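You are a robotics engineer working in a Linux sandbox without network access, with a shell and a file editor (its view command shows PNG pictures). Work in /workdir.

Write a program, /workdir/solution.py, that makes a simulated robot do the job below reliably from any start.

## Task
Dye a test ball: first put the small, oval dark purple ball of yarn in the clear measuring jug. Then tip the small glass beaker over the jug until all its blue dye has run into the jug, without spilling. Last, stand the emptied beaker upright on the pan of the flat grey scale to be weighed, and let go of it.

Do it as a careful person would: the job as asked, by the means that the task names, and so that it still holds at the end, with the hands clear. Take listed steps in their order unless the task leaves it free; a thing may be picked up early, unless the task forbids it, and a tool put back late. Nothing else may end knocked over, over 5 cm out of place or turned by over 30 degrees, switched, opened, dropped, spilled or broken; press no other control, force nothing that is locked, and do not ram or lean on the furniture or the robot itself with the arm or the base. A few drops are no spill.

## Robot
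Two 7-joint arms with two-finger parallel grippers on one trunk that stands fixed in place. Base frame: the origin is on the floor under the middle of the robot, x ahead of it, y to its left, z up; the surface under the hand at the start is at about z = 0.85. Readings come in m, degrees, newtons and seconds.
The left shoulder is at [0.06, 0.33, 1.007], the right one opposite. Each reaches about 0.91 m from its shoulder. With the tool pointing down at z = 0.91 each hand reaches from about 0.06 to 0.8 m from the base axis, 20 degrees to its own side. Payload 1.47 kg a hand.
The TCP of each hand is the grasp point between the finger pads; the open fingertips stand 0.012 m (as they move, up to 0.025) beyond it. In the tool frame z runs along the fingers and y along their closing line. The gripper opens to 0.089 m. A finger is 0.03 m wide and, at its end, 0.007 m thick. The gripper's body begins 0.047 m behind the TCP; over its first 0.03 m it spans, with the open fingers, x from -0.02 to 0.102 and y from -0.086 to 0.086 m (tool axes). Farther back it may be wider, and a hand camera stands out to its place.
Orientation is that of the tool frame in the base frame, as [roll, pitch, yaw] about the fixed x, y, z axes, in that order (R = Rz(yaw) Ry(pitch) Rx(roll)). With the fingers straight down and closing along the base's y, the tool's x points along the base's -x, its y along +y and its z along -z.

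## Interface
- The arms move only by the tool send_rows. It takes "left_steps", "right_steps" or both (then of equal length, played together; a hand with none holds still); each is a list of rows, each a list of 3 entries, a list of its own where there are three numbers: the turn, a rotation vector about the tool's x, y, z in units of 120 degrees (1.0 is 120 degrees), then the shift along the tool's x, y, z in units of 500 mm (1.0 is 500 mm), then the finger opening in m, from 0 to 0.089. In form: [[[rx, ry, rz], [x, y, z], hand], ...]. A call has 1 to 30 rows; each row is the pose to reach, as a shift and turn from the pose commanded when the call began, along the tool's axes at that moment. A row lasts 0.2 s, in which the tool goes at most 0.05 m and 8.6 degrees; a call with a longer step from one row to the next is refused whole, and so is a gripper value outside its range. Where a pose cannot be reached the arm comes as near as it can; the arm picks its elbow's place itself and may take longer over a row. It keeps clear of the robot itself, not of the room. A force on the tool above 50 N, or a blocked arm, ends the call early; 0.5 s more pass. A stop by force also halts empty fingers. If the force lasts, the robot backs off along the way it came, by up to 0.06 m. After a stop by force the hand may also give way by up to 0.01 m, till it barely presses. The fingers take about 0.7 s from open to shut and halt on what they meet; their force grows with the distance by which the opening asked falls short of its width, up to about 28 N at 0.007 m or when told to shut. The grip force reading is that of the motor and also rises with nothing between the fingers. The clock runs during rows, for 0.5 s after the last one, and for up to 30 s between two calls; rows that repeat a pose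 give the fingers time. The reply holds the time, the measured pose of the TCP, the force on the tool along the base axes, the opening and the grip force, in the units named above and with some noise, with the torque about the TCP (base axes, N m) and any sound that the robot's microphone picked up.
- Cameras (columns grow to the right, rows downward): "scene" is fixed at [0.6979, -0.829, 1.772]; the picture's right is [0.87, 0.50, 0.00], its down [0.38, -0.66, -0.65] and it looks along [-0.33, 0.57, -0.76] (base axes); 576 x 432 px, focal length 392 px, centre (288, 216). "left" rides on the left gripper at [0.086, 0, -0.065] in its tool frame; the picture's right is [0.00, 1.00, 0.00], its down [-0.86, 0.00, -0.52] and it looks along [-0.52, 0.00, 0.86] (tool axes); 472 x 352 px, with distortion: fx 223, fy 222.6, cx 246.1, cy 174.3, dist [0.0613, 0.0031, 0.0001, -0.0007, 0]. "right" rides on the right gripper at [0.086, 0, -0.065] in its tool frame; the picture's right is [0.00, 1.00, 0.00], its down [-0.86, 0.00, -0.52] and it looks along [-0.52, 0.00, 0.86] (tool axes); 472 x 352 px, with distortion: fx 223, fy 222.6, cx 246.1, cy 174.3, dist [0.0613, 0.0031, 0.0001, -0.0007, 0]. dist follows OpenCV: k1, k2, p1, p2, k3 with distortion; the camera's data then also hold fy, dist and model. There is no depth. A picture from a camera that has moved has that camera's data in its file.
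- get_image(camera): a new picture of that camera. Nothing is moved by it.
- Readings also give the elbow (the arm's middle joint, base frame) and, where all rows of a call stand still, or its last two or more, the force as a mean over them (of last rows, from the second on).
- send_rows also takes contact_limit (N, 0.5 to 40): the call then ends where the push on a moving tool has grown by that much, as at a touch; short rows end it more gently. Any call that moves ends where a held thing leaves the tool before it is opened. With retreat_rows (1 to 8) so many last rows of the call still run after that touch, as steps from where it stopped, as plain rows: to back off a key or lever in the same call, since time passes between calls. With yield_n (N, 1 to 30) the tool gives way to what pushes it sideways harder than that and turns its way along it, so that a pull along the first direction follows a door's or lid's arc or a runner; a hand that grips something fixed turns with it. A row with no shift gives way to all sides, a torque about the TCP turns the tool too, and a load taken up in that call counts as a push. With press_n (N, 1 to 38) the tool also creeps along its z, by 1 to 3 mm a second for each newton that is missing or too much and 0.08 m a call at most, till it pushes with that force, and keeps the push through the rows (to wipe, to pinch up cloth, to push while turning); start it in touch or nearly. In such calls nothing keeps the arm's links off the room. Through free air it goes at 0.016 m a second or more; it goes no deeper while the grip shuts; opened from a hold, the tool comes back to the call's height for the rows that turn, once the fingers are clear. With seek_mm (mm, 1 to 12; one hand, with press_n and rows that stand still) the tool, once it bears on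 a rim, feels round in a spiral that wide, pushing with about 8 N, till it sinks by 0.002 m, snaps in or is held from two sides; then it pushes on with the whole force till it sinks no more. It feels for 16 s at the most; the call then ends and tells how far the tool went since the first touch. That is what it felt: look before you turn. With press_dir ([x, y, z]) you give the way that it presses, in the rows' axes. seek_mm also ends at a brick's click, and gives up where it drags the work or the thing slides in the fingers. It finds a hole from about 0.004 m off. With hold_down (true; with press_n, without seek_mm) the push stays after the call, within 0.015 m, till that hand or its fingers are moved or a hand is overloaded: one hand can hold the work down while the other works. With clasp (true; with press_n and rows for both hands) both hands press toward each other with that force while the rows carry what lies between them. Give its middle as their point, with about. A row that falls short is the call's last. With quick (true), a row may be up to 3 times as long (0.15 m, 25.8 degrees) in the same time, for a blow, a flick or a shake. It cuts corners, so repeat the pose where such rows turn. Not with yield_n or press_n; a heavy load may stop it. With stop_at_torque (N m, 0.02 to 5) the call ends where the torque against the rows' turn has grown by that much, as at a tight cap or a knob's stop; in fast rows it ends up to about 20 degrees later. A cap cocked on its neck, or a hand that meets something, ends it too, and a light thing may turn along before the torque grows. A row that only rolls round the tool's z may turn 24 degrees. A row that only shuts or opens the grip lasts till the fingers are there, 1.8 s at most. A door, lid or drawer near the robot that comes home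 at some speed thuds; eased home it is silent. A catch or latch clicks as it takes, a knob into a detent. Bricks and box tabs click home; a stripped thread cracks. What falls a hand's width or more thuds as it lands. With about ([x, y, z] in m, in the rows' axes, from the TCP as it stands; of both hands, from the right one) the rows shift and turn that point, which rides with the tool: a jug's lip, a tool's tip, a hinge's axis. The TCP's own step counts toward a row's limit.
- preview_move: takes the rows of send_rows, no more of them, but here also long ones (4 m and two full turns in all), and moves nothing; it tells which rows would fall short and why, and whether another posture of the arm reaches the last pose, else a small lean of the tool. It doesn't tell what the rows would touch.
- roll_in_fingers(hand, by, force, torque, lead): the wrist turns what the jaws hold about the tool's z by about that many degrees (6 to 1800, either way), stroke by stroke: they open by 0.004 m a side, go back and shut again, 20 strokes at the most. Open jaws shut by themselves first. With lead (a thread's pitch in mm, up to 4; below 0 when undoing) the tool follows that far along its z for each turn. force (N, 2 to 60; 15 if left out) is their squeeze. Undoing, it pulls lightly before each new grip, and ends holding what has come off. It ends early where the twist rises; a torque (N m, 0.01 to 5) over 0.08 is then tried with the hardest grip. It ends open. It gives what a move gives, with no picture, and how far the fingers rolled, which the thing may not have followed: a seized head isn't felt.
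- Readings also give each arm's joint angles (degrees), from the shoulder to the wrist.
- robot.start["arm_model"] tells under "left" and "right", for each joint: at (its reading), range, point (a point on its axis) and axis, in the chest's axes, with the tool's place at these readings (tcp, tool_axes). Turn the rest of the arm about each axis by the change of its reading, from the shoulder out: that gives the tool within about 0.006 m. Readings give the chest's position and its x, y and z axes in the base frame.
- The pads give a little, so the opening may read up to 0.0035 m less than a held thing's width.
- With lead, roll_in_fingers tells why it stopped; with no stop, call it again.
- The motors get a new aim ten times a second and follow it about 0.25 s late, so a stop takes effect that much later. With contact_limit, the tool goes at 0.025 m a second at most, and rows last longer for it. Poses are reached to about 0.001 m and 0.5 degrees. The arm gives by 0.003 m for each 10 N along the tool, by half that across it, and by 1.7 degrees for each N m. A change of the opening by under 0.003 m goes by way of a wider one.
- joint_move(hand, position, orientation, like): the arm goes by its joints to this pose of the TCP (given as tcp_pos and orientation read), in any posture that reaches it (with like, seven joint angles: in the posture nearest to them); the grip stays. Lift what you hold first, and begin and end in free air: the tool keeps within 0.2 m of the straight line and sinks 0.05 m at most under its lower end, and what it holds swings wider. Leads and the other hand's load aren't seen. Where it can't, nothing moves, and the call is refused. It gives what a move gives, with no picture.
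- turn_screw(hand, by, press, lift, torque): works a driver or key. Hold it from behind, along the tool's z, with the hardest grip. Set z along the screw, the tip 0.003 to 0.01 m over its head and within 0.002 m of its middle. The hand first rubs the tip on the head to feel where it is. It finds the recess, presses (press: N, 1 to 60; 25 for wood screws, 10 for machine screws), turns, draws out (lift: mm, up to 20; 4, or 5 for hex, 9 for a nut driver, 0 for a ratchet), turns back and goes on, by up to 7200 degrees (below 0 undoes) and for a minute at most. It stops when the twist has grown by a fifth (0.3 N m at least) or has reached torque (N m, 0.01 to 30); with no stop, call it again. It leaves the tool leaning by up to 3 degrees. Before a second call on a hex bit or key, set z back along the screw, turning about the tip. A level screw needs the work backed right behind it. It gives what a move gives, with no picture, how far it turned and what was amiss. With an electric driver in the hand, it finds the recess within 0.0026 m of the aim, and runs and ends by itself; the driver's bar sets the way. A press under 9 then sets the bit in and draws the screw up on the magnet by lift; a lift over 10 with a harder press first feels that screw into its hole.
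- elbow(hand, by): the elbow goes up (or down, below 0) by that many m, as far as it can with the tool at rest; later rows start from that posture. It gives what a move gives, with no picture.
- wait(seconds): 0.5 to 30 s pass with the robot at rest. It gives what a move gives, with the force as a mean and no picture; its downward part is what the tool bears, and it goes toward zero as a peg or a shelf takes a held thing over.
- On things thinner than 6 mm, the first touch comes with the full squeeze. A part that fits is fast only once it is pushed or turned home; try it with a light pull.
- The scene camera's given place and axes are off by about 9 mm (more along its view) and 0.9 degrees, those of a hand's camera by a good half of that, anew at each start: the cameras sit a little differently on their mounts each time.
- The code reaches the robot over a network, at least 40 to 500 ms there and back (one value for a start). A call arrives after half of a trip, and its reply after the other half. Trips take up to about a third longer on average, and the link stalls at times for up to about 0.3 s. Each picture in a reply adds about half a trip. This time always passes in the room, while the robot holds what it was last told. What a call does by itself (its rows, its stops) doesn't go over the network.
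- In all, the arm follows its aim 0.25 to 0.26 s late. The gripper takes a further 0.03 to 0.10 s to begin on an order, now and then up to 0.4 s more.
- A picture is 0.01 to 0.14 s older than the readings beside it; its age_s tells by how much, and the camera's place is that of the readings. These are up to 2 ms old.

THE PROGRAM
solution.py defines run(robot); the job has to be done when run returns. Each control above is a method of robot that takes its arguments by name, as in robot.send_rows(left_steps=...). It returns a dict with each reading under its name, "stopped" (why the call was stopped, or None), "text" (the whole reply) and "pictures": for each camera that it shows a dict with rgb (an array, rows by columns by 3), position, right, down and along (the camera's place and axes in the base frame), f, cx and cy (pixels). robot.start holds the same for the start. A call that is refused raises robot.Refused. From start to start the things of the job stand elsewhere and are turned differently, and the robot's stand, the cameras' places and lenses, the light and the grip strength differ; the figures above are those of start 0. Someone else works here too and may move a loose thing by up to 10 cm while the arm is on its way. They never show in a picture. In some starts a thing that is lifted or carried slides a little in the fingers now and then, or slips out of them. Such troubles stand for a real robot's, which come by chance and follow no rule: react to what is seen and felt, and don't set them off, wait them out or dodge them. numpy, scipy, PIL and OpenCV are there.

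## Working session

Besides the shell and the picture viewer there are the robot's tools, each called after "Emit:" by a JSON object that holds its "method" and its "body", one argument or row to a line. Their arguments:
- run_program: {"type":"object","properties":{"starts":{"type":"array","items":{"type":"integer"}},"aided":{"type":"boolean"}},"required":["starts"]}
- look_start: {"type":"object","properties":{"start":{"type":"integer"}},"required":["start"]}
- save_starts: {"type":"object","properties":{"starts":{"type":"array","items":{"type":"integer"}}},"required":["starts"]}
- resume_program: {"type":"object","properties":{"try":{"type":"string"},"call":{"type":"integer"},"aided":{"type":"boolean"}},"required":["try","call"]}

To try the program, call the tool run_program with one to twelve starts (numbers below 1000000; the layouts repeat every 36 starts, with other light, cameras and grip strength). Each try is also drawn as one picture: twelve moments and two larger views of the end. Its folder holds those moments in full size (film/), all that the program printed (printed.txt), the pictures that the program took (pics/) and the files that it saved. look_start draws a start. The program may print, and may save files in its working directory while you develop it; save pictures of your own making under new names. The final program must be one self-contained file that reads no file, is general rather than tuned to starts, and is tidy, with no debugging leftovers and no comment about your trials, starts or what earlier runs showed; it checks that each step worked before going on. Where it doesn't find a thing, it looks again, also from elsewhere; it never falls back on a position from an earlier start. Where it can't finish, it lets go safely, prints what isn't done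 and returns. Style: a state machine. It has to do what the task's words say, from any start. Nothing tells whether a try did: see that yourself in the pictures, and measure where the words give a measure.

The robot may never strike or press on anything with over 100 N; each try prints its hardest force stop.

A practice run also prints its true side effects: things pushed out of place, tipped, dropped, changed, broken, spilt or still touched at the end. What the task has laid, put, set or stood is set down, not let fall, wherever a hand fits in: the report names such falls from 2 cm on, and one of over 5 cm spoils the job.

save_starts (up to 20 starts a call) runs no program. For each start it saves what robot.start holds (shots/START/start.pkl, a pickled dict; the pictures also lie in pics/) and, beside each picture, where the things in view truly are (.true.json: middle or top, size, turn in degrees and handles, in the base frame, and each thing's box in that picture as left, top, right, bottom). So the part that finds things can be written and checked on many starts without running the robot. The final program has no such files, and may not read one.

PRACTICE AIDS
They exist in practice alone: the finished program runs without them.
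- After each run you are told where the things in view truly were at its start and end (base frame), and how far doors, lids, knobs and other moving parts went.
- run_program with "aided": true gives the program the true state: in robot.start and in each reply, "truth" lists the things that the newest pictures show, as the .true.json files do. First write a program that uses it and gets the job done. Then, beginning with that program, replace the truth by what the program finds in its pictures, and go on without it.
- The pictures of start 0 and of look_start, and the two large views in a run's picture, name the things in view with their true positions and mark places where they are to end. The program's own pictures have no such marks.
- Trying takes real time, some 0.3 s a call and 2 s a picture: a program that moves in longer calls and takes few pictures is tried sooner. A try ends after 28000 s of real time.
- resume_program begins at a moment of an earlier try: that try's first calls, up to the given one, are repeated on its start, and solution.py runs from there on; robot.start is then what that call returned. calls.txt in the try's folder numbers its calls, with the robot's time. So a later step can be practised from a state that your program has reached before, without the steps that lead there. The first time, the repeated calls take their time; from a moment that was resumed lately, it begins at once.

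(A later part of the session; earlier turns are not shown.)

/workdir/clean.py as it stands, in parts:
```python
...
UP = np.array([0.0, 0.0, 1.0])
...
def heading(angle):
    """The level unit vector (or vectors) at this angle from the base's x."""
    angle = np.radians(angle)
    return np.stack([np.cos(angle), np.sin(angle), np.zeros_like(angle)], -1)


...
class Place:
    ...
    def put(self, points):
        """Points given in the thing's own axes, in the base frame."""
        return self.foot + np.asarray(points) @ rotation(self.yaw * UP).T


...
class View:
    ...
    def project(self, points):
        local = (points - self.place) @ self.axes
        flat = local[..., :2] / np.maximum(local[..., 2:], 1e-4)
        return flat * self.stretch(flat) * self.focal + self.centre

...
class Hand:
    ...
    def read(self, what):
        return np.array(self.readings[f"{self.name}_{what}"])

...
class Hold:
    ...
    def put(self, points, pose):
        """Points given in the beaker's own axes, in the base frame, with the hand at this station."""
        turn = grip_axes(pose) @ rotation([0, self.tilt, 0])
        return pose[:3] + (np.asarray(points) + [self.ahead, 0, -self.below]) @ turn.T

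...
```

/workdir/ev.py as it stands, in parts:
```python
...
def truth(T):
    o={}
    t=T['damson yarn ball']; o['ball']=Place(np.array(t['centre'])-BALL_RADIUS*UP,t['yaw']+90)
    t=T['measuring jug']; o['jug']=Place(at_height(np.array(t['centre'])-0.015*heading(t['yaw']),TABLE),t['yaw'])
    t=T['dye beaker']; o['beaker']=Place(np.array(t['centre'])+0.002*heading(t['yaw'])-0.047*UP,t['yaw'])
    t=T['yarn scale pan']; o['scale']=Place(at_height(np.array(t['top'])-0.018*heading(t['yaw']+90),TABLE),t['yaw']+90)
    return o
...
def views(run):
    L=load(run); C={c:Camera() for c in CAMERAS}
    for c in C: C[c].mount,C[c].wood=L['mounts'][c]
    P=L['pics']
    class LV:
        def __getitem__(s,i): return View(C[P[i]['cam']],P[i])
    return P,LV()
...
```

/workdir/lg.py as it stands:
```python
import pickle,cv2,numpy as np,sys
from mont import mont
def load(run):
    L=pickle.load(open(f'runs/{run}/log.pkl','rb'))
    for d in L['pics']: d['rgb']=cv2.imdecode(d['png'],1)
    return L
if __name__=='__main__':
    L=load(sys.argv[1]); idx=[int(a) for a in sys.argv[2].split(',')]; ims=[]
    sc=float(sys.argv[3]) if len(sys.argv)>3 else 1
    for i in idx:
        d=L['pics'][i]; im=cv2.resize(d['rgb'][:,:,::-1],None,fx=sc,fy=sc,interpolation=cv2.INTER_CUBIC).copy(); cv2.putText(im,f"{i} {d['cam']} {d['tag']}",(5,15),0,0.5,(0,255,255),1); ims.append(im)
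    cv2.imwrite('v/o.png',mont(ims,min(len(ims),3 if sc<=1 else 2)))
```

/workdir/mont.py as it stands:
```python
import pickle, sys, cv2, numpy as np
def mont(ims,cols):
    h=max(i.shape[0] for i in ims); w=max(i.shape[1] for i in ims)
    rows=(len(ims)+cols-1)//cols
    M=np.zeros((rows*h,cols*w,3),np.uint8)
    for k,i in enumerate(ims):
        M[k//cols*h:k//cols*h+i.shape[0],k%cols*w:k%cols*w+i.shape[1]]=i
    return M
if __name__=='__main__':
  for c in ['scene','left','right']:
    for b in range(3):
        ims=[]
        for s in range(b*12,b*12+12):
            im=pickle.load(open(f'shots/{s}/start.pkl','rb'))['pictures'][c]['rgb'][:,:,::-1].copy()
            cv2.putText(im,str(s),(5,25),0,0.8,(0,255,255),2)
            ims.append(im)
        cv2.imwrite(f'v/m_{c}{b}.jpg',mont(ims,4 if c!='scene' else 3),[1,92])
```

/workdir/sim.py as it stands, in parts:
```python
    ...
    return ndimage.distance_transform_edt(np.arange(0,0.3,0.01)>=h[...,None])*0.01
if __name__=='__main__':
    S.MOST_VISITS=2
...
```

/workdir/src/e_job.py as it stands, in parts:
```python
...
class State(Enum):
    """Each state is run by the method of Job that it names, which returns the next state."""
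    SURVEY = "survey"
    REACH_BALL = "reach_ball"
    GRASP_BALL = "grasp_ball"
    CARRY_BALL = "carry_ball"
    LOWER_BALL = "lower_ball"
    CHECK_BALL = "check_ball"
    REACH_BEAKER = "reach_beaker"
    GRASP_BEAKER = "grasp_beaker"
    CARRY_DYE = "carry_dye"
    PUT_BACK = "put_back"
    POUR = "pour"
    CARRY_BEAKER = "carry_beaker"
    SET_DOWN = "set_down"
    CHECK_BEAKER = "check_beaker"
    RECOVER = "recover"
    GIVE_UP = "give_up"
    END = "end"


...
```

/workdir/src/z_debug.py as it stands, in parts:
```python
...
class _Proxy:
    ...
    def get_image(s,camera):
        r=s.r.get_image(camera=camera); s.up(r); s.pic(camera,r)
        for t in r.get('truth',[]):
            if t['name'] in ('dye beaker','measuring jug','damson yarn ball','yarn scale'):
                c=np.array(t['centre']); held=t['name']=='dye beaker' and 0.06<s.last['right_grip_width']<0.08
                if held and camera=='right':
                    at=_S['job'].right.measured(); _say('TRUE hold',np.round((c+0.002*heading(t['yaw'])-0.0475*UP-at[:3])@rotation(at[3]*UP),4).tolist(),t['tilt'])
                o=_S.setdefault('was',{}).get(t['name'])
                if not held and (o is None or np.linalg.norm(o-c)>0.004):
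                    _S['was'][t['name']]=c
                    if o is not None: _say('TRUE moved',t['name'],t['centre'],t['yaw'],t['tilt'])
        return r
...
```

Emit:
{"method": "run_program", "body": {
  "starts": [5,6,7,9,12,13,17,18,21,23,27,34],
  "aided": true
}}

```text
start 5: the program ran to its end; ended at 126 s after 99 calls; force stops 0; side effects: none; picture: runs/011_start5/film.png
truly, at the start (base frame, m): damson yarn ball middle [0.483, 0.28, 0.869], turned -90.0 degrees; measuring jug middle [0.358, 0.147, 0.922], turned 101.0 degrees; dye beaker middle [0.42, -0.356, 0.897], turned 44.0 degrees; yarn scale pan top [0.708, -0.399, 0.868], turned -86.0 degrees
truly, at the end (base frame, m): damson yarn ball middle [0.34, 0.131, 0.882], turned 6.0 degrees; measuring jug middle [0.358, 0.147, 0.922], turned 101.0 degrees; dye beaker middle [0.71, -0.397, 0.915], turned -131.0 degrees; yarn scale middle [0.69, -0.4, 0.859], turned -86.0 degrees; yarn scale tare button middle [0.608, -0.461, 0.869], slid to -0.0 (shut 0.0, open 0.002); lint roller drum middle [0.708, -0.549, 0.876], turned to -0.0 degrees (shut 0.0, open 360.0); lint roller middle [0.652, -0.549, 0.876], turned 0.0 degrees; stapler arm middle [0.811, -0.6, 0.891], turned to -0.0 degrees (shut 0.0, open 9.0); stapler middle [0.81, -0.6, 0.866], turned 10.0 degrees; bottle yarn ball middle [0.987, -0.413, 0.895], turned 30.0 degrees; rust yarn cop middle [0.585, 0.525, 0.876], turned 83.0 degrees; heather yarn ball middle [0.987, -0.507, 0.895], turned 70.0 degrees; moss yarn ball middle [0.894, -0.106, 0.879], turned -172.0 degrees; charcoal marl yarn cop middle [0.856, -0.06, 0.925], turned 80.0 degrees; denim heather yarn cop middle [0.755, -0.015, 0.875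], turned -70.0 degrees; ball basket middle [1.03, -0.46, 0.915], turned -90.0 degrees
truly, parts that move: yarn scale tare button slides from 0 (shut) to 2 (open) mm: -0 at the start, -0 to -0 on the way, -0 at the end; lint roller drum turns from 0 (shut) to 360 (open) degrees: -0 at the start, -0 to -0 on the way, -0 at the end; stapler arm turns from 0 (shut) to 9 (open) degrees: -0 at the start, -0 to -0 on the way, -0 at the end
Done: the ball in the jug, the dye poured into the jug, the beaker standing on the scale

start 6: the program ran to its end; ended at 130 s after 97 calls; force stops 0; side effects: none; picture: runs/011_start6/film.png
truly, at the start (base frame, m): damson yarn ball middle [0.384, 0.28, 0.869], turned -90.0 degrees; measuring jug middle [0.272, 0.102, 0.922], turned -86.0 degrees; dye beaker middle [0.209, -0.244, 0.897], turned 22.0 degrees; yarn scale pan top [0.608, -0.399, 0.868], turned -86.0 degrees; navy yarn ball middle [0.556, 0.026, 0.873], turned -173.0 degrees
truly, at the end (base frame, m): damson yarn ball middle [0.25, 0.117, 0.882], turned 176.0 degrees; measuring jug middle [0.272, 0.102, 0.922], turned -86.0 degrees; dye beaker middle [0.613, -0.395, 0.915], turned -75.0 degrees; yarn scale pan top [0.608, -0.399, 0.868], turned -86.0 degrees; yarn scale middle [0.59, -0.4, 0.859], turned -86.0 degrees; yarn scale tare button middle [0.508, -0.461, 0.869], slid to -0.0 (shut 0.0, open 0.002); lint roller drum middle [0.608, -0.549, 0.876], turned to -0.0 degrees (shut 0.0, open 360.0); lint roller middle [0.552, -0.549, 0.876], turned 0.0 degrees; stapler arm middle [0.711, -0.6, 0.891], turned to -0.0 degrees (shut 0.0, open 9.0); stapler middle [0.71, -0.6, 0.866], turned 10.0 degrees; bottle yarn ball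 middle [0.887, -0.413, 0.895], turned 30.0 degrees; heather yarn ball middle [0.887, -0.507, 0.895], turned 70.0 degrees; threaded madder yarn cop middle [0.65, -0.79, 1.018], turned -90.0 degrees; ball basket middle [0.93, -0.46, 0.915], turned -90.0 degrees; rust yarn cop middle [0.485, 0.525, 0.876], turned 83.0 degrees; moss yarn ball middle [0.794, -0.106, 0.879], turned -172.0 degrees
truly, parts that move: yarn scale tare button slides from 0 (shut) to 2 (open) mm: -0 at the start, -0 to -0 on the way, -0 at the end; lint roller drum turns from 0 (shut) to 360 (open) degrees: -0 at the start, -0 to -0 on the way, -0 at the end; stapler arm turns from 0 (shut) to 9 (open) degrees: -0 at the start, -0 to -0 on the way, -0 at the end
Done: the ball in the jug, the dye poured into the jug, the beaker standing on the scale

start 7: the program ran to its end; ended at 146 s after 97 calls; force stops 0; side effects: none; picture: runs/011_start7/film.png
truly, at the start (base frame, m): damson yarn ball middle [0.384, 0.28, 0.869], turned -90.0 degrees; measuring jug middle [0.442, 0.119, 0.922], turned -95.0 degrees; dye beaker middle [0.264, 0.002, 0.897], turned 129.0 degrees; yarn scale pan top [0.608, -0.399, 0.868], turned -86.0 degrees
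truly, at the end (base frame, m): damson yarn ball middle [0.433, 0.153, 0.882], turned 122.0 degrees; measuring jug middle [0.442, 0.119, 0.922], turned -95.0 degrees; dye beaker middle [0.61, -0.399, 0.915], turned 18.0 degrees; yarn scale pan top [0.608, -0.399, 0.868], turned -86.0 degrees; yarn scale middle [0.59, -0.4, 0.859], turned -86.0 degrees; yarn scale tare button middle [0.508, -0.461, 0.869], slid to -0.0 (shut 0.0, open 0.002); lint roller drum middle [0.608, -0.549, 0.876], turned to -0.0 degrees (shut 0.0, open 360.0); lint roller middle [0.552, -0.549, 0.876], turned 0.0 degrees; stapler arm middle [0.711, -0.6, 0.891], turned to -0.0 degrees (shut 0.0, open 9.0); stapler middle [0.71, -0.6, 0.866], turned 10.0 degrees; bottle yarn ball middle [0.887, -0.413, 0.895], turned 30.0 degrees; heather yarn ball middle [0.887, -0.507, 0.895], turned 70.0 degrees; rust yarn cop middle [0.485, 0.525, 0.876], turned 83.0 degrees; threaded madder yarn cop middle [0.65, -0.79, 1.018], turned -90.0 degrees; ball basket middle [0.93, -0.46, 0.915], turned -90.0 degrees; moss yarn ball middle [0.794, -0.106, 0.879], turned -172.0 degrees
truly, parts that move: yarn scale tare button slides from 0 (shut) to 2 (open) mm: -0 at the start, -0 to -0 on the way, -0 at the end; lint roller drum turns from 0 (shut) to 360 (open) degrees: -0 at the start, -0 to -0 on the way, -0 at the end; stapler arm turns from 0 (shut) to 9 (open) degrees: -0 at the start, -0 to -0 on the way, -0 at the end
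Done: the ball in the jug, the dye poured into the jug, the beaker standing on the scale

start 9: the program ran to its end; ended at 133 s after 105 calls; force stops 0; side effects: none; picture: runs/011_start9/film.png
truly, at the start (base frame, m): damson yarn ball middle [0.434, 0.28, 0.869], turned -90.0 degrees; measuring jug middle [0.468, -0.03, 0.922], turned -93.0 degrees; dye beaker middle [0.285, -0.055, 0.897], turned 98.0 degrees; yarn scale pan top [0.658, -0.399, 0.868], turned -86.0 degrees
truly, at the end (base frame, m): damson yarn ball middle [0.477, 0.007, 0.882], turned 72.0 degrees; measuring jug middle [0.468, -0.03, 0.922], turned -93.0 degrees; dye beaker middle [0.658, -0.401, 0.915], turned 25.0 degrees; yarn scale pan top [0.658, -0.399, 0.868], turned -86.0 degrees; yarn scale middle [0.64, -0.4, 0.859], turned -86.0 degrees; yarn scale tare button middle [0.558, -0.461, 0.869], slid to -0.0 (shut 0.0, open 0.002); lint roller drum middle [0.658, -0.549, 0.876], turned to -0.0 degrees (shut 0.0, open 360.0); lint roller middle [0.602, -0.549, 0.876], turned 0.0 degrees; stapler arm middle [0.761, -0.6, 0.891], turned to -0.0 degrees (shut 0.0, open 9.0); stapler middle [0.76, -0.6, 0.866], turned 10.0 degrees; bottle yarn ball middle [0.937, -0.413, 0.895], turned 30.0 degrees; heather yarn ball middle [0.937, -0.507, 0.895], turned 70.0 degrees; threaded madder yarn cop middle [0.7, -0.79, 1.018], turned -90.0 degrees; ball basket middle [0.98, -0.46, 0.915], turned -90.0 degrees; rust yarn cop middle [0.535, 0.525, 0.876], turned 83.0 degrees; moss yarn ball middle [0.844, -0.106, 0.879], turned -172.0 degrees
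truly, parts that move: yarn scale tare button slides from 0 (shut) to 2 (open) mm: -0 at the start, -0 to -0 on the way, -0 at the end; lint roller drum turns from 0 (shut) to 360 (open) degrees: -0 at the start, -0 to -0 on the way, -0 at the end; stapler arm turns from 0 (shut) to 9 (open) degrees: -0 at the start, -0 to -0 on the way, -0 at the end
Done: the ball in the jug, the dye poured into the jug, the beaker standing on the scale

start 12: the program ran to its end; ended at 138 s after 97 calls; force stops 0; side effects: none; picture: runs/011_start12/film.png
truly, at the start (base frame, m): damson yarn ball middle [0.483, 0.28, 0.869], turned -90.0 degrees; measuring jug middle [0.384, 0.041, 0.922], turned 55.0 degrees; dye beaker middle [0.598, -0.158, 0.897], turned -164.0 degrees; yarn scale pan top [0.708, -0.399, 0.868], turned -86.0 degrees
truly, at the end (base frame, m): damson yarn ball middle [0.375, 0.052, 0.882], turned 97.0 degrees; measuring jug middle [0.384, 0.041, 0.922], turned 56.0 degrees; dye beaker middle [0.709, -0.397, 0.915], turned 128.0 degrees; yarn scale pan top [0.708, -0.399, 0.868], turned -86.0 degrees; yarn scale middle [0.69, -0.4, 0.859], turned -86.0 degrees; yarn scale tare button middle [0.608, -0.461, 0.869], slid to -0.0 (shut 0.0, open 0.002); lint roller drum middle [0.708, -0.549, 0.876], turned to -0.0 degrees (shut 0.0, open 360.0); lint roller middle [0.652, -0.549, 0.876], turned 0.0 degrees; stapler arm middle [0.811, -0.6, 0.891], turned to -0.0 degrees (shut 0.0, open 9.0); stapler middle [0.81, -0.6, 0.866], turned 10.0 degrees; bottle yarn ball middle [0.987, -0.413, 0.895], turned 30.0 degrees; heather yarn ball middle [0.987, -0.507, 0.895], turned 70.0 degrees; ball basket middle [1.03, -0.46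, 0.915], turned -90.0 degrees; rust yarn cop middle [0.585, 0.525, 0.876], turned 83.0 degrees; moss yarn ball middle [0.894, -0.106, 0.879], turned -172.0 degrees; charcoal marl yarn cop middle [0.856, -0.06, 0.925], turned 80.0 degrees
truly, parts that move: yarn scale tare button slides from 0 (shut) to 2 (open) mm: -0 at the start, -0 to -0 on the way, -0 at the end; lint roller drum turns from 0 (shut) to 360 (open) degrees: -0 at the start, -0 to -0 on the way, -0 at the end; stapler arm turns from 0 (shut) to 9 (open) degrees: -0 at the start, -0 to -0 on the way, -0 at the end
Done: the ball in the jug, the dye poured into the jug, the beaker standing on the scale

start 13: the program ran to its end; ended at 136 s after 97 calls; force stops 0; side effects: none; picture: runs/011_start13/film.png
truly, at the start (base frame, m): damson yarn ball middle [0.434, 0.28, 0.869], turned -90.0 degrees; measuring jug middle [0.461, -0.085, 0.922], turned -92.0 degrees; dye beaker middle [0.295, -0.187, 0.897], turned 90.0 degrees; yarn scale pan top [0.658, -0.399, 0.868], turned -86.0 degrees
truly, at the end (base frame, m): damson yarn ball middle [0.467, -0.053, 0.882], turned 50.0 degrees; measuring jug middle [0.461, -0.085, 0.922], turned -92.0 degrees; dye beaker middle [0.658, -0.4, 0.915], turned 8.0 degrees; yarn scale pan top [0.658, -0.399, 0.868], turned -86.0 degrees; yarn scale middle [0.64, -0.4, 0.859], turned -86.0 degrees; yarn scale tare button middle [0.558, -0.461, 0.869], slid to -0.0 (shut 0.0, open 0.002); lint roller drum middle [0.658, -0.549, 0.876], turned to -0.0 degrees (shut 0.0, open 360.0); lint roller middle [0.602, -0.549, 0.876], turned 0.0 degrees; stapler arm middle [0.761, -0.6, 0.891], turned to -0.0 degrees (shut 0.0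, open 9.0); stapler middle [0.76, -0.6, 0.866], turned 10.0 degrees; bottle yarn ball middle [0.937, -0.413, 0.895], turned 30.0 degrees; heather yarn ball middle [0.937, -0.507, 0.895], turned 70.0 degrees; threaded madder yarn cop middle [0.7, -0.79, 1.018], turned -90.0 degrees; ball basket middle [0.98, -0.46, 0.915], turned -90.0 degrees; moss yarn ball middle [0.844, -0.106, 0.879], turned -172.0 degrees; gorse yarn ball middle [1.023, -0.46, 0.895], turned -50.0 degrees
truly, parts that move: yarn scale tare button slides from 0 (shut) to 2 (open) mm: -0 at the start, -0 to -0 on the way, -0 at the end; lint roller drum turns from 0 (shut) to 360 (open) degrees: -0 at the start, -0 to -0 on the way, -0 at the end; stapler arm turns from 0 (shut) to 9 (open) degrees: -0 at the start, -0 to -0 on the way, -0 at the end
Done: the ball in the jug, the dye poured into the jug, the beaker standing on the scale

start 17: the program ran to its end; ended at 103 s after 89 calls; force stops 0; side effects: none; picture: runs/011_start17/film.png
truly, at the start (base frame, m): damson yarn ball middle [0.383, 0.28, 0.869], turned -90.0 degrees; measuring jug middle [0.26, -0.007, 0.922], turned 90.0 degrees; dye beaker middle [0.505, -0.183, 0.897], turned -160.0 degrees; yarn scale pan top [0.608, -0.399, 0.868], turned -86.0 degrees; navy yarn ball middle [0.556, 0.026, 0.873], turned -173.0 degrees
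truly, at the end (base frame, m): damson yarn ball middle [0.26, -0.024, 0.873], turned -150.0 degrees; measuring jug middle [0.26, -0.007, 0.922], turned 90.0 degrees; dye beaker middle [0.506, -0.182, 0.897], turned -160.0 degrees; yarn scale pan top [0.608, -0.399, 0.868], turned -86.0 degrees; yarn scale middle [0.59, -0.4, 0.859], turned -86.0 degrees; yarn scale tare button middle [0.508, -0.461, 0.869], slid to -0.0 (shut 0.0, open 0.002); navy yarn ball middle [0.556, 0.026, 0.873], turned -173.0 degrees; denim heather yarn cop middle [0.655, -0.015, 0.875], turned -70.0 degrees; lint roller middle [0.552, -0.549, 0.876], turned 0.0 degrees; silver marl yarn cop middle [0.687, 0.032, 0.919], turned 83.0 degrees; charcoal marl yarn cop middle [0.756, -0.06, 0.925], turned 80.0 degrees; lint roller drum middle [0.608, -0.549, 0.876], turned to -0.0 degrees (shut 0.0, open 360.0); black and white yarn ball middle [0.751, -0.038, 0.88], turned 111.0 degrees; moss yarn ball middle [0.794, -0.106, 0.879], turned -172.0 degrees
truly, parts that move: yarn scale tare button slides from 0 (shut) to 2 (open) mm: -0 at the start, -0 to -0 on the way, -0 at the end; lint roller drum turns from 0 (shut) to 360 (open) degrees: -0 at the start, -0 to -0 on the way, -0 at the end; stapler arm turns from 0 (shut) to 9 (open) degrees: -0 at the start, -0 to -0 on the way, -0 at the end
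carry_dye: no dye shows between the fingers
carry_dye: no dye shows between the fingers
carry_dye: no dye shows between the fingers
carry_dye: no dye shows between the fingers
carry_dye: tried 4 times
Not done: the dye poured into the jug, the beaker standing on the scale

start 18: the program ran to its end; ended at 164 s after 99 calls; force stops 0; side effects: none; picture: runs/011_start18/film.png
truly, at the start (base frame, m): damson yarn ball middle [0.484, 0.28, 0.869], turned -90.0 degrees; measuring jug middle [0.41, 0.11, 0.922], turned 27.0 degrees; dye beaker middle [0.385, -0.055, 0.897], turned 86.0 degrees; yarn scale pan top [0.708, -0.399, 0.868], turned -86.0 degrees
truly, at the end (base frame, m): damson yarn ball middle [0.394, 0.088, 0.882], turned -86.0 degrees; measuring jug middle [0.41, 0.11, 0.922], turned 27.0 degrees; dye beaker middle [0.712, -0.407, 0.915], turned -133.0 degrees; yarn scale middle [0.69, -0.4, 0.859], turned -86.0 degrees; yarn scale tare button middle [0.608, -0.461, 0.869], slid to -0.0 (shut 0.0, open 0.002); lint roller drum middle [0.708, -0.549, 0.876], turned to -0.0 degrees (shut 0.0, open 360.0); lint roller middle [0.652, -0.549, 0.876], turned 0.0 degrees; stapler arm middle [0.811, -0.6, 0.891], turned to -0.0 degrees (shut 0.0, open 9.0); stapler middle [0.81, -0.6, 0.866], turned 10.0 degrees; bottle yarn ball middle [0.987, -0.413, 0.895], turned 30.0 degrees; rust yarn cop middle [0.585, 0.525, 0.876], turned 83.0 degrees; heather yarn ball middle [0.987, -0.507, 0.895], turned 70.0 degrees; moss yarn ball middle [0.894, -0.106, 0.879], turned -172.0 degrees; charcoal marl yarn cop middle [0.856, -0.06, 0.925], turned 80.0 degrees; ball basket middle [1.03, -0.46, 0.915], turned -90.0 degrees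; denim heather yarn cop middle [0.755, -0.015, 0.875], turned -70.0 degrees
truly, parts that move: yarn scale tare button slides from 0 (shut) to 2 (open) mm: -0 at the start, -0 to -0 on the way, -0 at the end; lint roller drum turns from 0 (shut) to 360 (open) degrees: -0 at the start, -0 to -0 on the way, -0 at the end; stapler arm turns from 0 (shut) to 9 (open) degrees: -0 at the start, -0 to -0 on the way, -0 at the end
Done: the ball in the jug, the dye poured into the jug, the beaker standing on the scale

start 21: the program ran to its end; ended at 116 s after 97 calls; force stops 0; side effects: none; picture: runs/011_start21/film.png
truly, at the start (base frame, m): damson yarn ball middle [0.384, 0.28, 0.869], turned -90.0 degrees; measuring jug middle [0.365, 0.061, 0.922], turned 13.0 degrees; dye beaker middle [0.261, -0.232, 0.897], turned 136.0 degrees; yarn scale pan top [0.608, -0.399, 0.868], turned -86.0 degrees
truly, at the end (base frame, m): damson yarn ball middle [0.355, 0.081, 0.882], turned 82.0 degrees; measuring jug middle [0.365, 0.061, 0.922], turned 13.0 degrees; dye beaker middle [0.61, -0.402, 0.915], turned 57.0 degrees; yarn scale pan top [0.608, -0.399, 0.868], turned -86.0 degrees; yarn scale middle [0.59, -0.4, 0.859], turned -86.0 degrees; yarn scale tare button middle [0.508, -0.461, 0.869], slid to -0.0 (shut 0.0, open 0.002); lint roller drum middle [0.608, -0.549, 0.876], turned to -0.0 degrees (shut 0.0, open 360.0); lint roller middle [0.552, -0.549, 0.876], turned 0.0 degrees; stapler arm middle [0.711, -0.6, 0.891], turned to -0.0 degrees (shut 0.0, open 9.0); stapler middle [0.71, -0.6, 0.866], turned 10.0 degrees; bottle yarn ball middle [0.887, -0.413, 0.895], turned 30.0 degrees; heather yarn ball middle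 [0.887, -0.507, 0.895], turned 70.0 degrees; threaded madder yarn cop middle [0.65, -0.79, 1.018], turned -90.0 degrees; rust yarn cop middle [0.485, 0.525, 0.876], turned 83.0 degrees; ball basket middle [0.93, -0.46, 0.915], turned -90.0 degrees; moss yarn ball middle [0.794, -0.106, 0.879], turned -172.0 degrees
truly, parts that move: yarn scale tare button slides from 0 (shut) to 2 (open) mm: -0 at the start, -0 to -0 on the way, -0 at the end; lint roller drum turns from 0 (shut) to 360 (open) degrees: -0 at the start, -0 to -0 on the way, -0 at the end; stapler arm turns from 0 (shut) to 9 (open) degrees: -0 at the start, -0 to -0 on the way, -0 at the end
Done: the ball in the jug, the dye poured into the jug, the beaker standing on the scale

start 23: the program ran to its end; ended at 124 s after 97 calls; force stops 0; side effects: none; picture: runs/011_start23/film.png
truly, at the start (base frame, m): damson yarn ball middle [0.384, 0.33, 0.869], turned -90.0 degrees; measuring jug middle [0.239, 0.062, 0.922], turned 78.0 degrees; dye beaker middle [0.398, -0.225, 0.897], turned -89.0 degrees; yarn scale pan top [0.608, -0.349, 0.868], turned -86.0 degrees; navy yarn ball middle [0.556, 0.076, 0.873], turned -173.0 degrees
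truly, at the end (base frame, m): damson yarn ball middle [0.219, 0.04, 0.882], turned 13.0 degrees; measuring jug middle [0.239, 0.062, 0.922], turned 78.0 degrees; dye beaker middle [0.613, -0.348, 0.915], turned -158.0 degrees; yarn scale pan top [0.608, -0.349, 0.868], turned -86.0 degrees; yarn scale middle [0.59, -0.35, 0.859], turned -86.0 degrees; yarn scale tare button middle [0.508, -0.411, 0.869], slid to -0.0 (shut 0.0, open 0.002); lint roller drum middle [0.608, -0.499, 0.876], turned to -0.0 degrees (shut 0.0, open 360.0); lint roller middle [0.552, -0.499, 0.876], turned 0.0 degrees; stapler arm middle [0.711, -0.55, 0.891], turned to -0.0 degrees (shut 0.0, open 9.0); stapler middle [0.71, -0.55, 0.866], turned 10.0 degrees; bottle yarn ball middle [0.887, -0.363, 0.895], turned 30.0 degrees; heather yarn ball middle [0.887, -0.457, 0.895], turned 70.0 degrees; ball basket middle [0.93, -0.41, 0.915], turned -90.0 degrees; moss yarn ball middle [0.794, -0.056, 0.879], turned -172.0 degrees; gorse yarn ball middle [0.973, -0.41, 0.895], turned -50.0 degrees; madder yarn ball middle [0.973, -0.316, 0.895], turned -90.0 degrees
truly, parts that move: yarn scale tare button slides from 0 (shut) to 2 (open) mm: -0 at the start, -0 to -0 on the way, -0 at the end; lint roller drum turns from 0 (shut) to 360 (open) degrees: -0 at the start, -0 to -0 on the way, -0 at the end; stapler arm turns from 0 (shut) to 9 (open) degrees: -0 at the start, -0 to -0 on the way, -0 at the end
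Done: the ball in the jug, the dye poured into the jug, the beaker standing on the scale

start 27: the program ran to its end; ended at 151 s after 133 calls; force stops 0; side effects: none; picture: runs/011_start27/film.png
truly, at the start (base frame, m): damson yarn ball middle [0.433, 0.23, 0.869], turned -90.0 degrees; measuring jug middle [0.477, 0.042, 0.922], turned 95.0 degrees; dye beaker middle [0.441, -0.146, 0.897], turned 69.0 degrees; yarn scale pan top [0.658, -0.449, 0.868], turned -86.0 degrees
truly, at the end (base frame, m): damson yarn ball middle [0.482, 0.045, 0.882], turned -87.0 degrees; measuring jug middle [0.477, 0.042, 0.922], turned 95.0 degrees; dye beaker middle [0.437, -0.14, 0.897], turned 81.0 degrees; yarn scale pan top [0.658, -0.449, 0.868], turned -86.0 degrees; navy yarn ball middle [0.606, -0.024, 0.873], turned -173.0 degrees; denim heather yarn cop middle [0.705, -0.065, 0.875], turned -70.0 degrees; silver marl yarn cop middle [0.737, -0.018, 0.919], turned 83.0 degrees; yarn scale middle [0.64, -0.45, 0.859], turned -86.0 degrees; shaggy cream yarn cop middle [0.736, 0.052, 0.901], turned 66.0 degrees; black and white yarn ball middle [0.801, -0.088, 0.88], turned 111.0 degrees; charcoal marl yarn cop middle [0.806, -0.11, 0.925], turned 80.0 degrees; maroon yarn cop middle [0.699, 0.277, 0.873], turned -6.0 degrees; moss yarn ball middle [0.844, -0.156, 0.879], turned -172.0 degrees; cornflower blue yarn cop middle [0.781, 0.128, 0.882], turned -87.0 degrees
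truly, parts that move: yarn scale tare button slides from 0 (shut) to 2 (open) mm: -0 at the start, -0 to -0 on the way, -0 at the end; lint roller drum turns from 0 (shut) to 360 (open) degrees: -0 at the start, -0 to -0 on the way, -0 at the end
carry_beaker: the scale is nowhere to be seen
carry_beaker: the scale is nowhere to be seen
carry_beaker: the scale is nowhere to be seen
carry_beaker: the scale is nowhere to be seen
carry_beaker: tried 4 times
Not done: the beaker standing on the scale

start 34: the program ran to its end; ended at 72 s after 97 calls; force stops 0; side effects: none; picture: runs/011_start34/film.png
truly, at the start (base frame, m): damson yarn ball middle [0.434, 0.28, 0.869], turned -90.0 degrees; measuring jug middle [0.465, -0.029, 0.922], turned 174.0 degrees; dye beaker middle [0.312, 0.034, 0.897], turned -175.0 degrees; yarn scale pan top [0.658, -0.399, 0.868], turned -86.0 degrees
truly, at the end (base frame, m): damson yarn ball middle [0.496, -0.013, 0.874], turned 48.0 degrees; measuring jug middle [0.465, -0.029, 0.922], turned 174.0 degrees; dye beaker middle [0.312, 0.034, 0.897], turned -175.0 degrees; yarn scale pan top [0.658, -0.399, 0.868], turned -86.0 degrees; yarn scale tare button middle [0.558, -0.461, 0.869], slid to -0.0 (shut 0.0, open 0.002); lint roller middle [0.602, -0.549, 0.876], turned 0.0 degrees; yarn scale middle [0.64, -0.4, 0.859], turned -86.0 degrees; rust yarn cop middle [0.535, 0.525, 0.876], turned 83.0 degrees; maroon yarn cop middle [0.699, 0.327, 0.873], turned -6.0 degrees
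truly, parts that move: yarn scale tare button slides from 0 (shut) to 2 (open) mm: -0 at the start, -0 to -0 on the way, -0 at the end
reach_beaker: no clear way to the beaker
reach_beaker: no clear way to the beaker
reach_beaker: no clear way to the beaker
reach_beaker: no clear way to the beaker
reach_beaker: tried 4 times
Not done: the dye poured into the jug, the beaker standing on the scale
```

```bash
cd /workdir; for r in runs/011_*; do echo $r $(grep -E "TRUE hold|find hold" $r/log.txt | awk '{$1="";$2="";print}' | sed 's/find hold pic [0-9]*/f/; s/TRUE hold/T/; s/0\.0s//; s/0\.0//g' | head -7| tr -d ' ' ); done; grep -h "TRUE moved" runs/011_*/log.txt | grep -v "yarn ball" | grep -v set_down | head; python3 - <<'E'
from lg import *
ims=[]
for r,i in (('011_start17',41),('011_start27',48),('011_start34',29),('011_start34',3),('011_start34',4),('011_start34',0)):
    ims.append(load(r)['pics'][i]['rgb'][:,:,::-1])
cv2.imwrite('v/o.png',mont(ims,3))
E
```

```text
runs/011_start12 T[023,019,-722]0 f[075,724,2.9691] T[031,008,-714]3 f[065,72,2.5527] T[048,017,-718]6 T[055,02,-715]6
runs/011_start13 T[058,004,-716]0 f[047,711,0.6349] T[059,,-714]1 f[05,712,1.7661] T[06,005,-716]2 T[066,003,-705]2
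runs/011_start17 T[041,-004,-708]0 fNone T[041,-004,-706]0 fNone T[041,-004,-706]0 fNone T[041,-004,-706]0
runs/011_start18 T[043,-005,-708]0 f[05,701,2.1848] T[043,001,-706]2 f[032,7,1.9893] T[06,-004,-715]3 T[013,-005,-815]10
runs/011_start21 T[034,007,-711]0 f[02,695,1.2502] T[033,003,-71]1 f[03,703,1.2342] T[037,001,-71]1 T[045,-006,-709]1
runs/011_start23 T[058,003,-704]0 f[062,704,2.7716] T[07,-003,-707]3 f[063,705,1.9355] T[081,001,-708]5 T[07,002,-737]7
runs/011_start27 T[053,-005,-713]0 f[048,709,2.2944] T[06,-004,-713]2 f[046,706,1.838] T[075,-005,-752]6
runs/011_start34
runs/011_start5 T[018,-006,-725]0 f[081,728,3.9122] T[03,-005,-712]4 f[061,726,2.2005] T[033,-004,-728]4 T[023,-001,-773]7
runs/011_start6 T[079,-01,-745]2 f[062,758,-1.4641] T[07,-004,-747]1 f[076,752,-0.6354] T[088,-007,-75]4 T[087,-009,-75]4
runs/011_start7 T[062,-002,-708]0 f[066,713,1.8426] T[066,001,-702]2 f[068,708,1.9282] T[071,003,-705]2 T[068,004,-708]2
runs/011_start9 T[072,-,-717]0 f[072,712,1.7654] T[08,009,-71]1 f[113,726,3.7061] T[08,009,-71]1 f[114,725,3.7637] T[09,-003,-714]4
 149.0 put_back      TRUE moved dye beaker [0.437, -0.14, 0.897] 81.0 0
```

View /workdir/v/o.png

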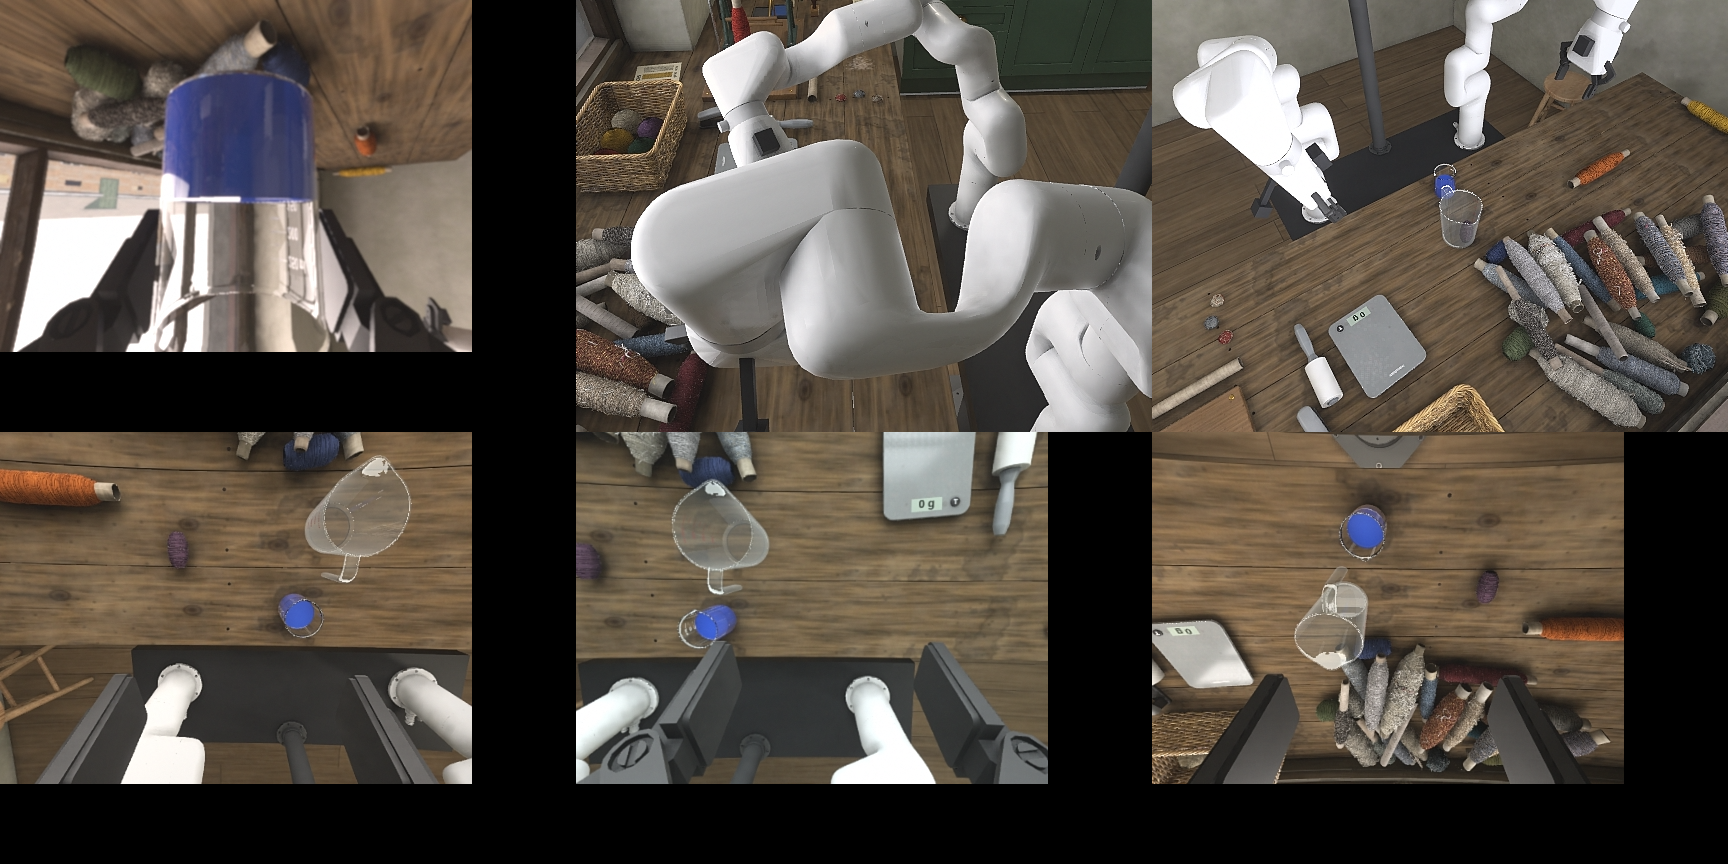

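```bash
cd /workdir; cat > t9.py <<'E'
exec(open('ev.py').read())
def field(d,s0=0.7,s1=0.8,eps=0.02):
    im=cv2.GaussianBlur(np.log(d['rgb'].astype(np.float32)+20),(0,0),s0)
    g=cv2.Sobel(im,-1,1,0,scale=1/8)+1j*cv2.Sobel(im,-1,0,1,scale=1/8)
    t=(-g*g).mean(-1); T=cv2.GaussianBlur(np.dstack([t.real,t.imag,(abs(g)**2).mean(-1)]).astype(np.float32),(0,0),s1)
    return T[...,:2]/(T[...,2:]+eps**2)
def match(v,lines):
    px=v.project(lines); st=np.diff(px,axis=-2); mid=np.clip(px[...,1:,:]-st/2,-9,9999).astype(np.float32)
    e=cv2.remap(v.E,mid.reshape(-1,mid.shape[-2],2),None,cv2.INTER_LINEAR).reshape(mid.shape)
    return (e[...,0]*(st[...,0]**2-st[...,1]**2)+e[...,1]*2*st[...,0]*st[...,1])/((st**2).sum(-1)+1e-9)
if __name__=='__main__':
  D=[];B=[]
  for r in sorted(glob.glob('runs/01[01]_*')):
    P,V=views(r[5:])
    for i,d in enumerate(P):
        if d['cam']!='scene' and (d['tag']=='survey' or d['tag']=='check_ball'):
            v=V[i]; v.E=field(d,eps=0.05); v.J=truth(d['truth'])['jug']; v.d=d; D.append(v)
        if d['cam']=='right' and d['tag'] in('set_down','check_beaker'):
            v=V[i]; v.E=field(d,eps=0.05); v.J=truth(d['truth'])['beaker']; v.d=d; B.append(v)
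  def scan(name,D,f,A,Bz):
    M=np.array([[np.mean([match(v,v.J.put(f(a,b))).mean() for v in D]) for a in A] for b in Bz])
    i,j=np.unravel_index(M.argmax(),M.shape); print(name,'%.4f %.4f %.2f'%(A[j],Bz[i],M.max()))
  an=np.arange(-120,121,8.)
  scan('rim',D,lambda r,z:(r*heading(an)+z*UP)[None],np.arange(.055,.062,.0005),np.arange(.14,.15,.001))
  scan('foot',D,lambda r,z:(r*heading(an*1.5)+z*UP)[None],np.arange(.040,.052,.001),np.arange(-.002,.012,.002))
  a2=np.arange(120,241,4.)
  for pw in (1.3,1.6,2): scan('spout%s'%pw,D,lambda r,w:((.058+r*np.exp(-(abs(a2-180)/w)**pw))[:,None]*heading(a2)+.145*UP)[None],np.arange(.008,.018,.001),np.arange(14,30,2.))
  scan('handle top',D,lambda w,z:np.array([np.linspace([.062,s*w,z],[.085,s*w,z],6) for s in(-1,1)]),np.arange(.006,.014,.001),np.arange(.115,.146,.002))
  scan('handle side',D,lambda w,r:np.array([np.linspace([r,s*w,.11],[r,s*w,.085],6) for s in(-1,1)]),np.arange(.006,.014,.001),np.arange(.085,.105,.001))
  scan('handle low',D,lambda w,r:np.array([np.linspace([r,s*w,.07],[r,s*w,.05],6) for s in(-1,1)]),np.arange(.006,.014,.001),np.arange(.075,.105,.001))
  scan('b rim',B,lambda r,z:(r*heading(an*1.5)+z*UP)[None],np.arange(.032,.039,.0005),np.arange(.09,.1,.001))
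  scan('b foot',B,lambda r,z:(r*heading(an*1.5)+z*UP)[None],np.arange(.030,.039,.0005),np.arange(-.003,.008,.001))
  ims=[]
  for v in [v for v in D if v.d['tag']=='check_ball'][:8]:
    c=v.project(v.J.foot+.12*UP).astype(int); ims.append(cv2.resize(np.pad(v.d['rgb'],((150,150),(150,150),(0,0)))[c[1]+30:c[1]+270,c[0]+30:c[0]+270,::-1],None,fx=1.5,fy=1.5))
  cv2.imwrite('v/o.png',mont(ims,4))
E
time python3 t9.py
```

```text
rim 0.0600 0.1440 0.59
foot 0.0490 -0.0020 0.41
spout1.3 0.0140 20.0000 0.62
spout1.6 0.0130 20.0000 0.62
spout2 0.0130 20.0000 0.62
handle top 0.0110 0.1350 0.62
handle side 0.0100 0.0990 0.37
handle low 0.0100 0.0980 0.37
b rim 0.0340 0.0950 0.65
b foot 0.0300 -0.0010 0.36
real	0m9.067s
user	0m8.617s
sys	0m0.608s
```

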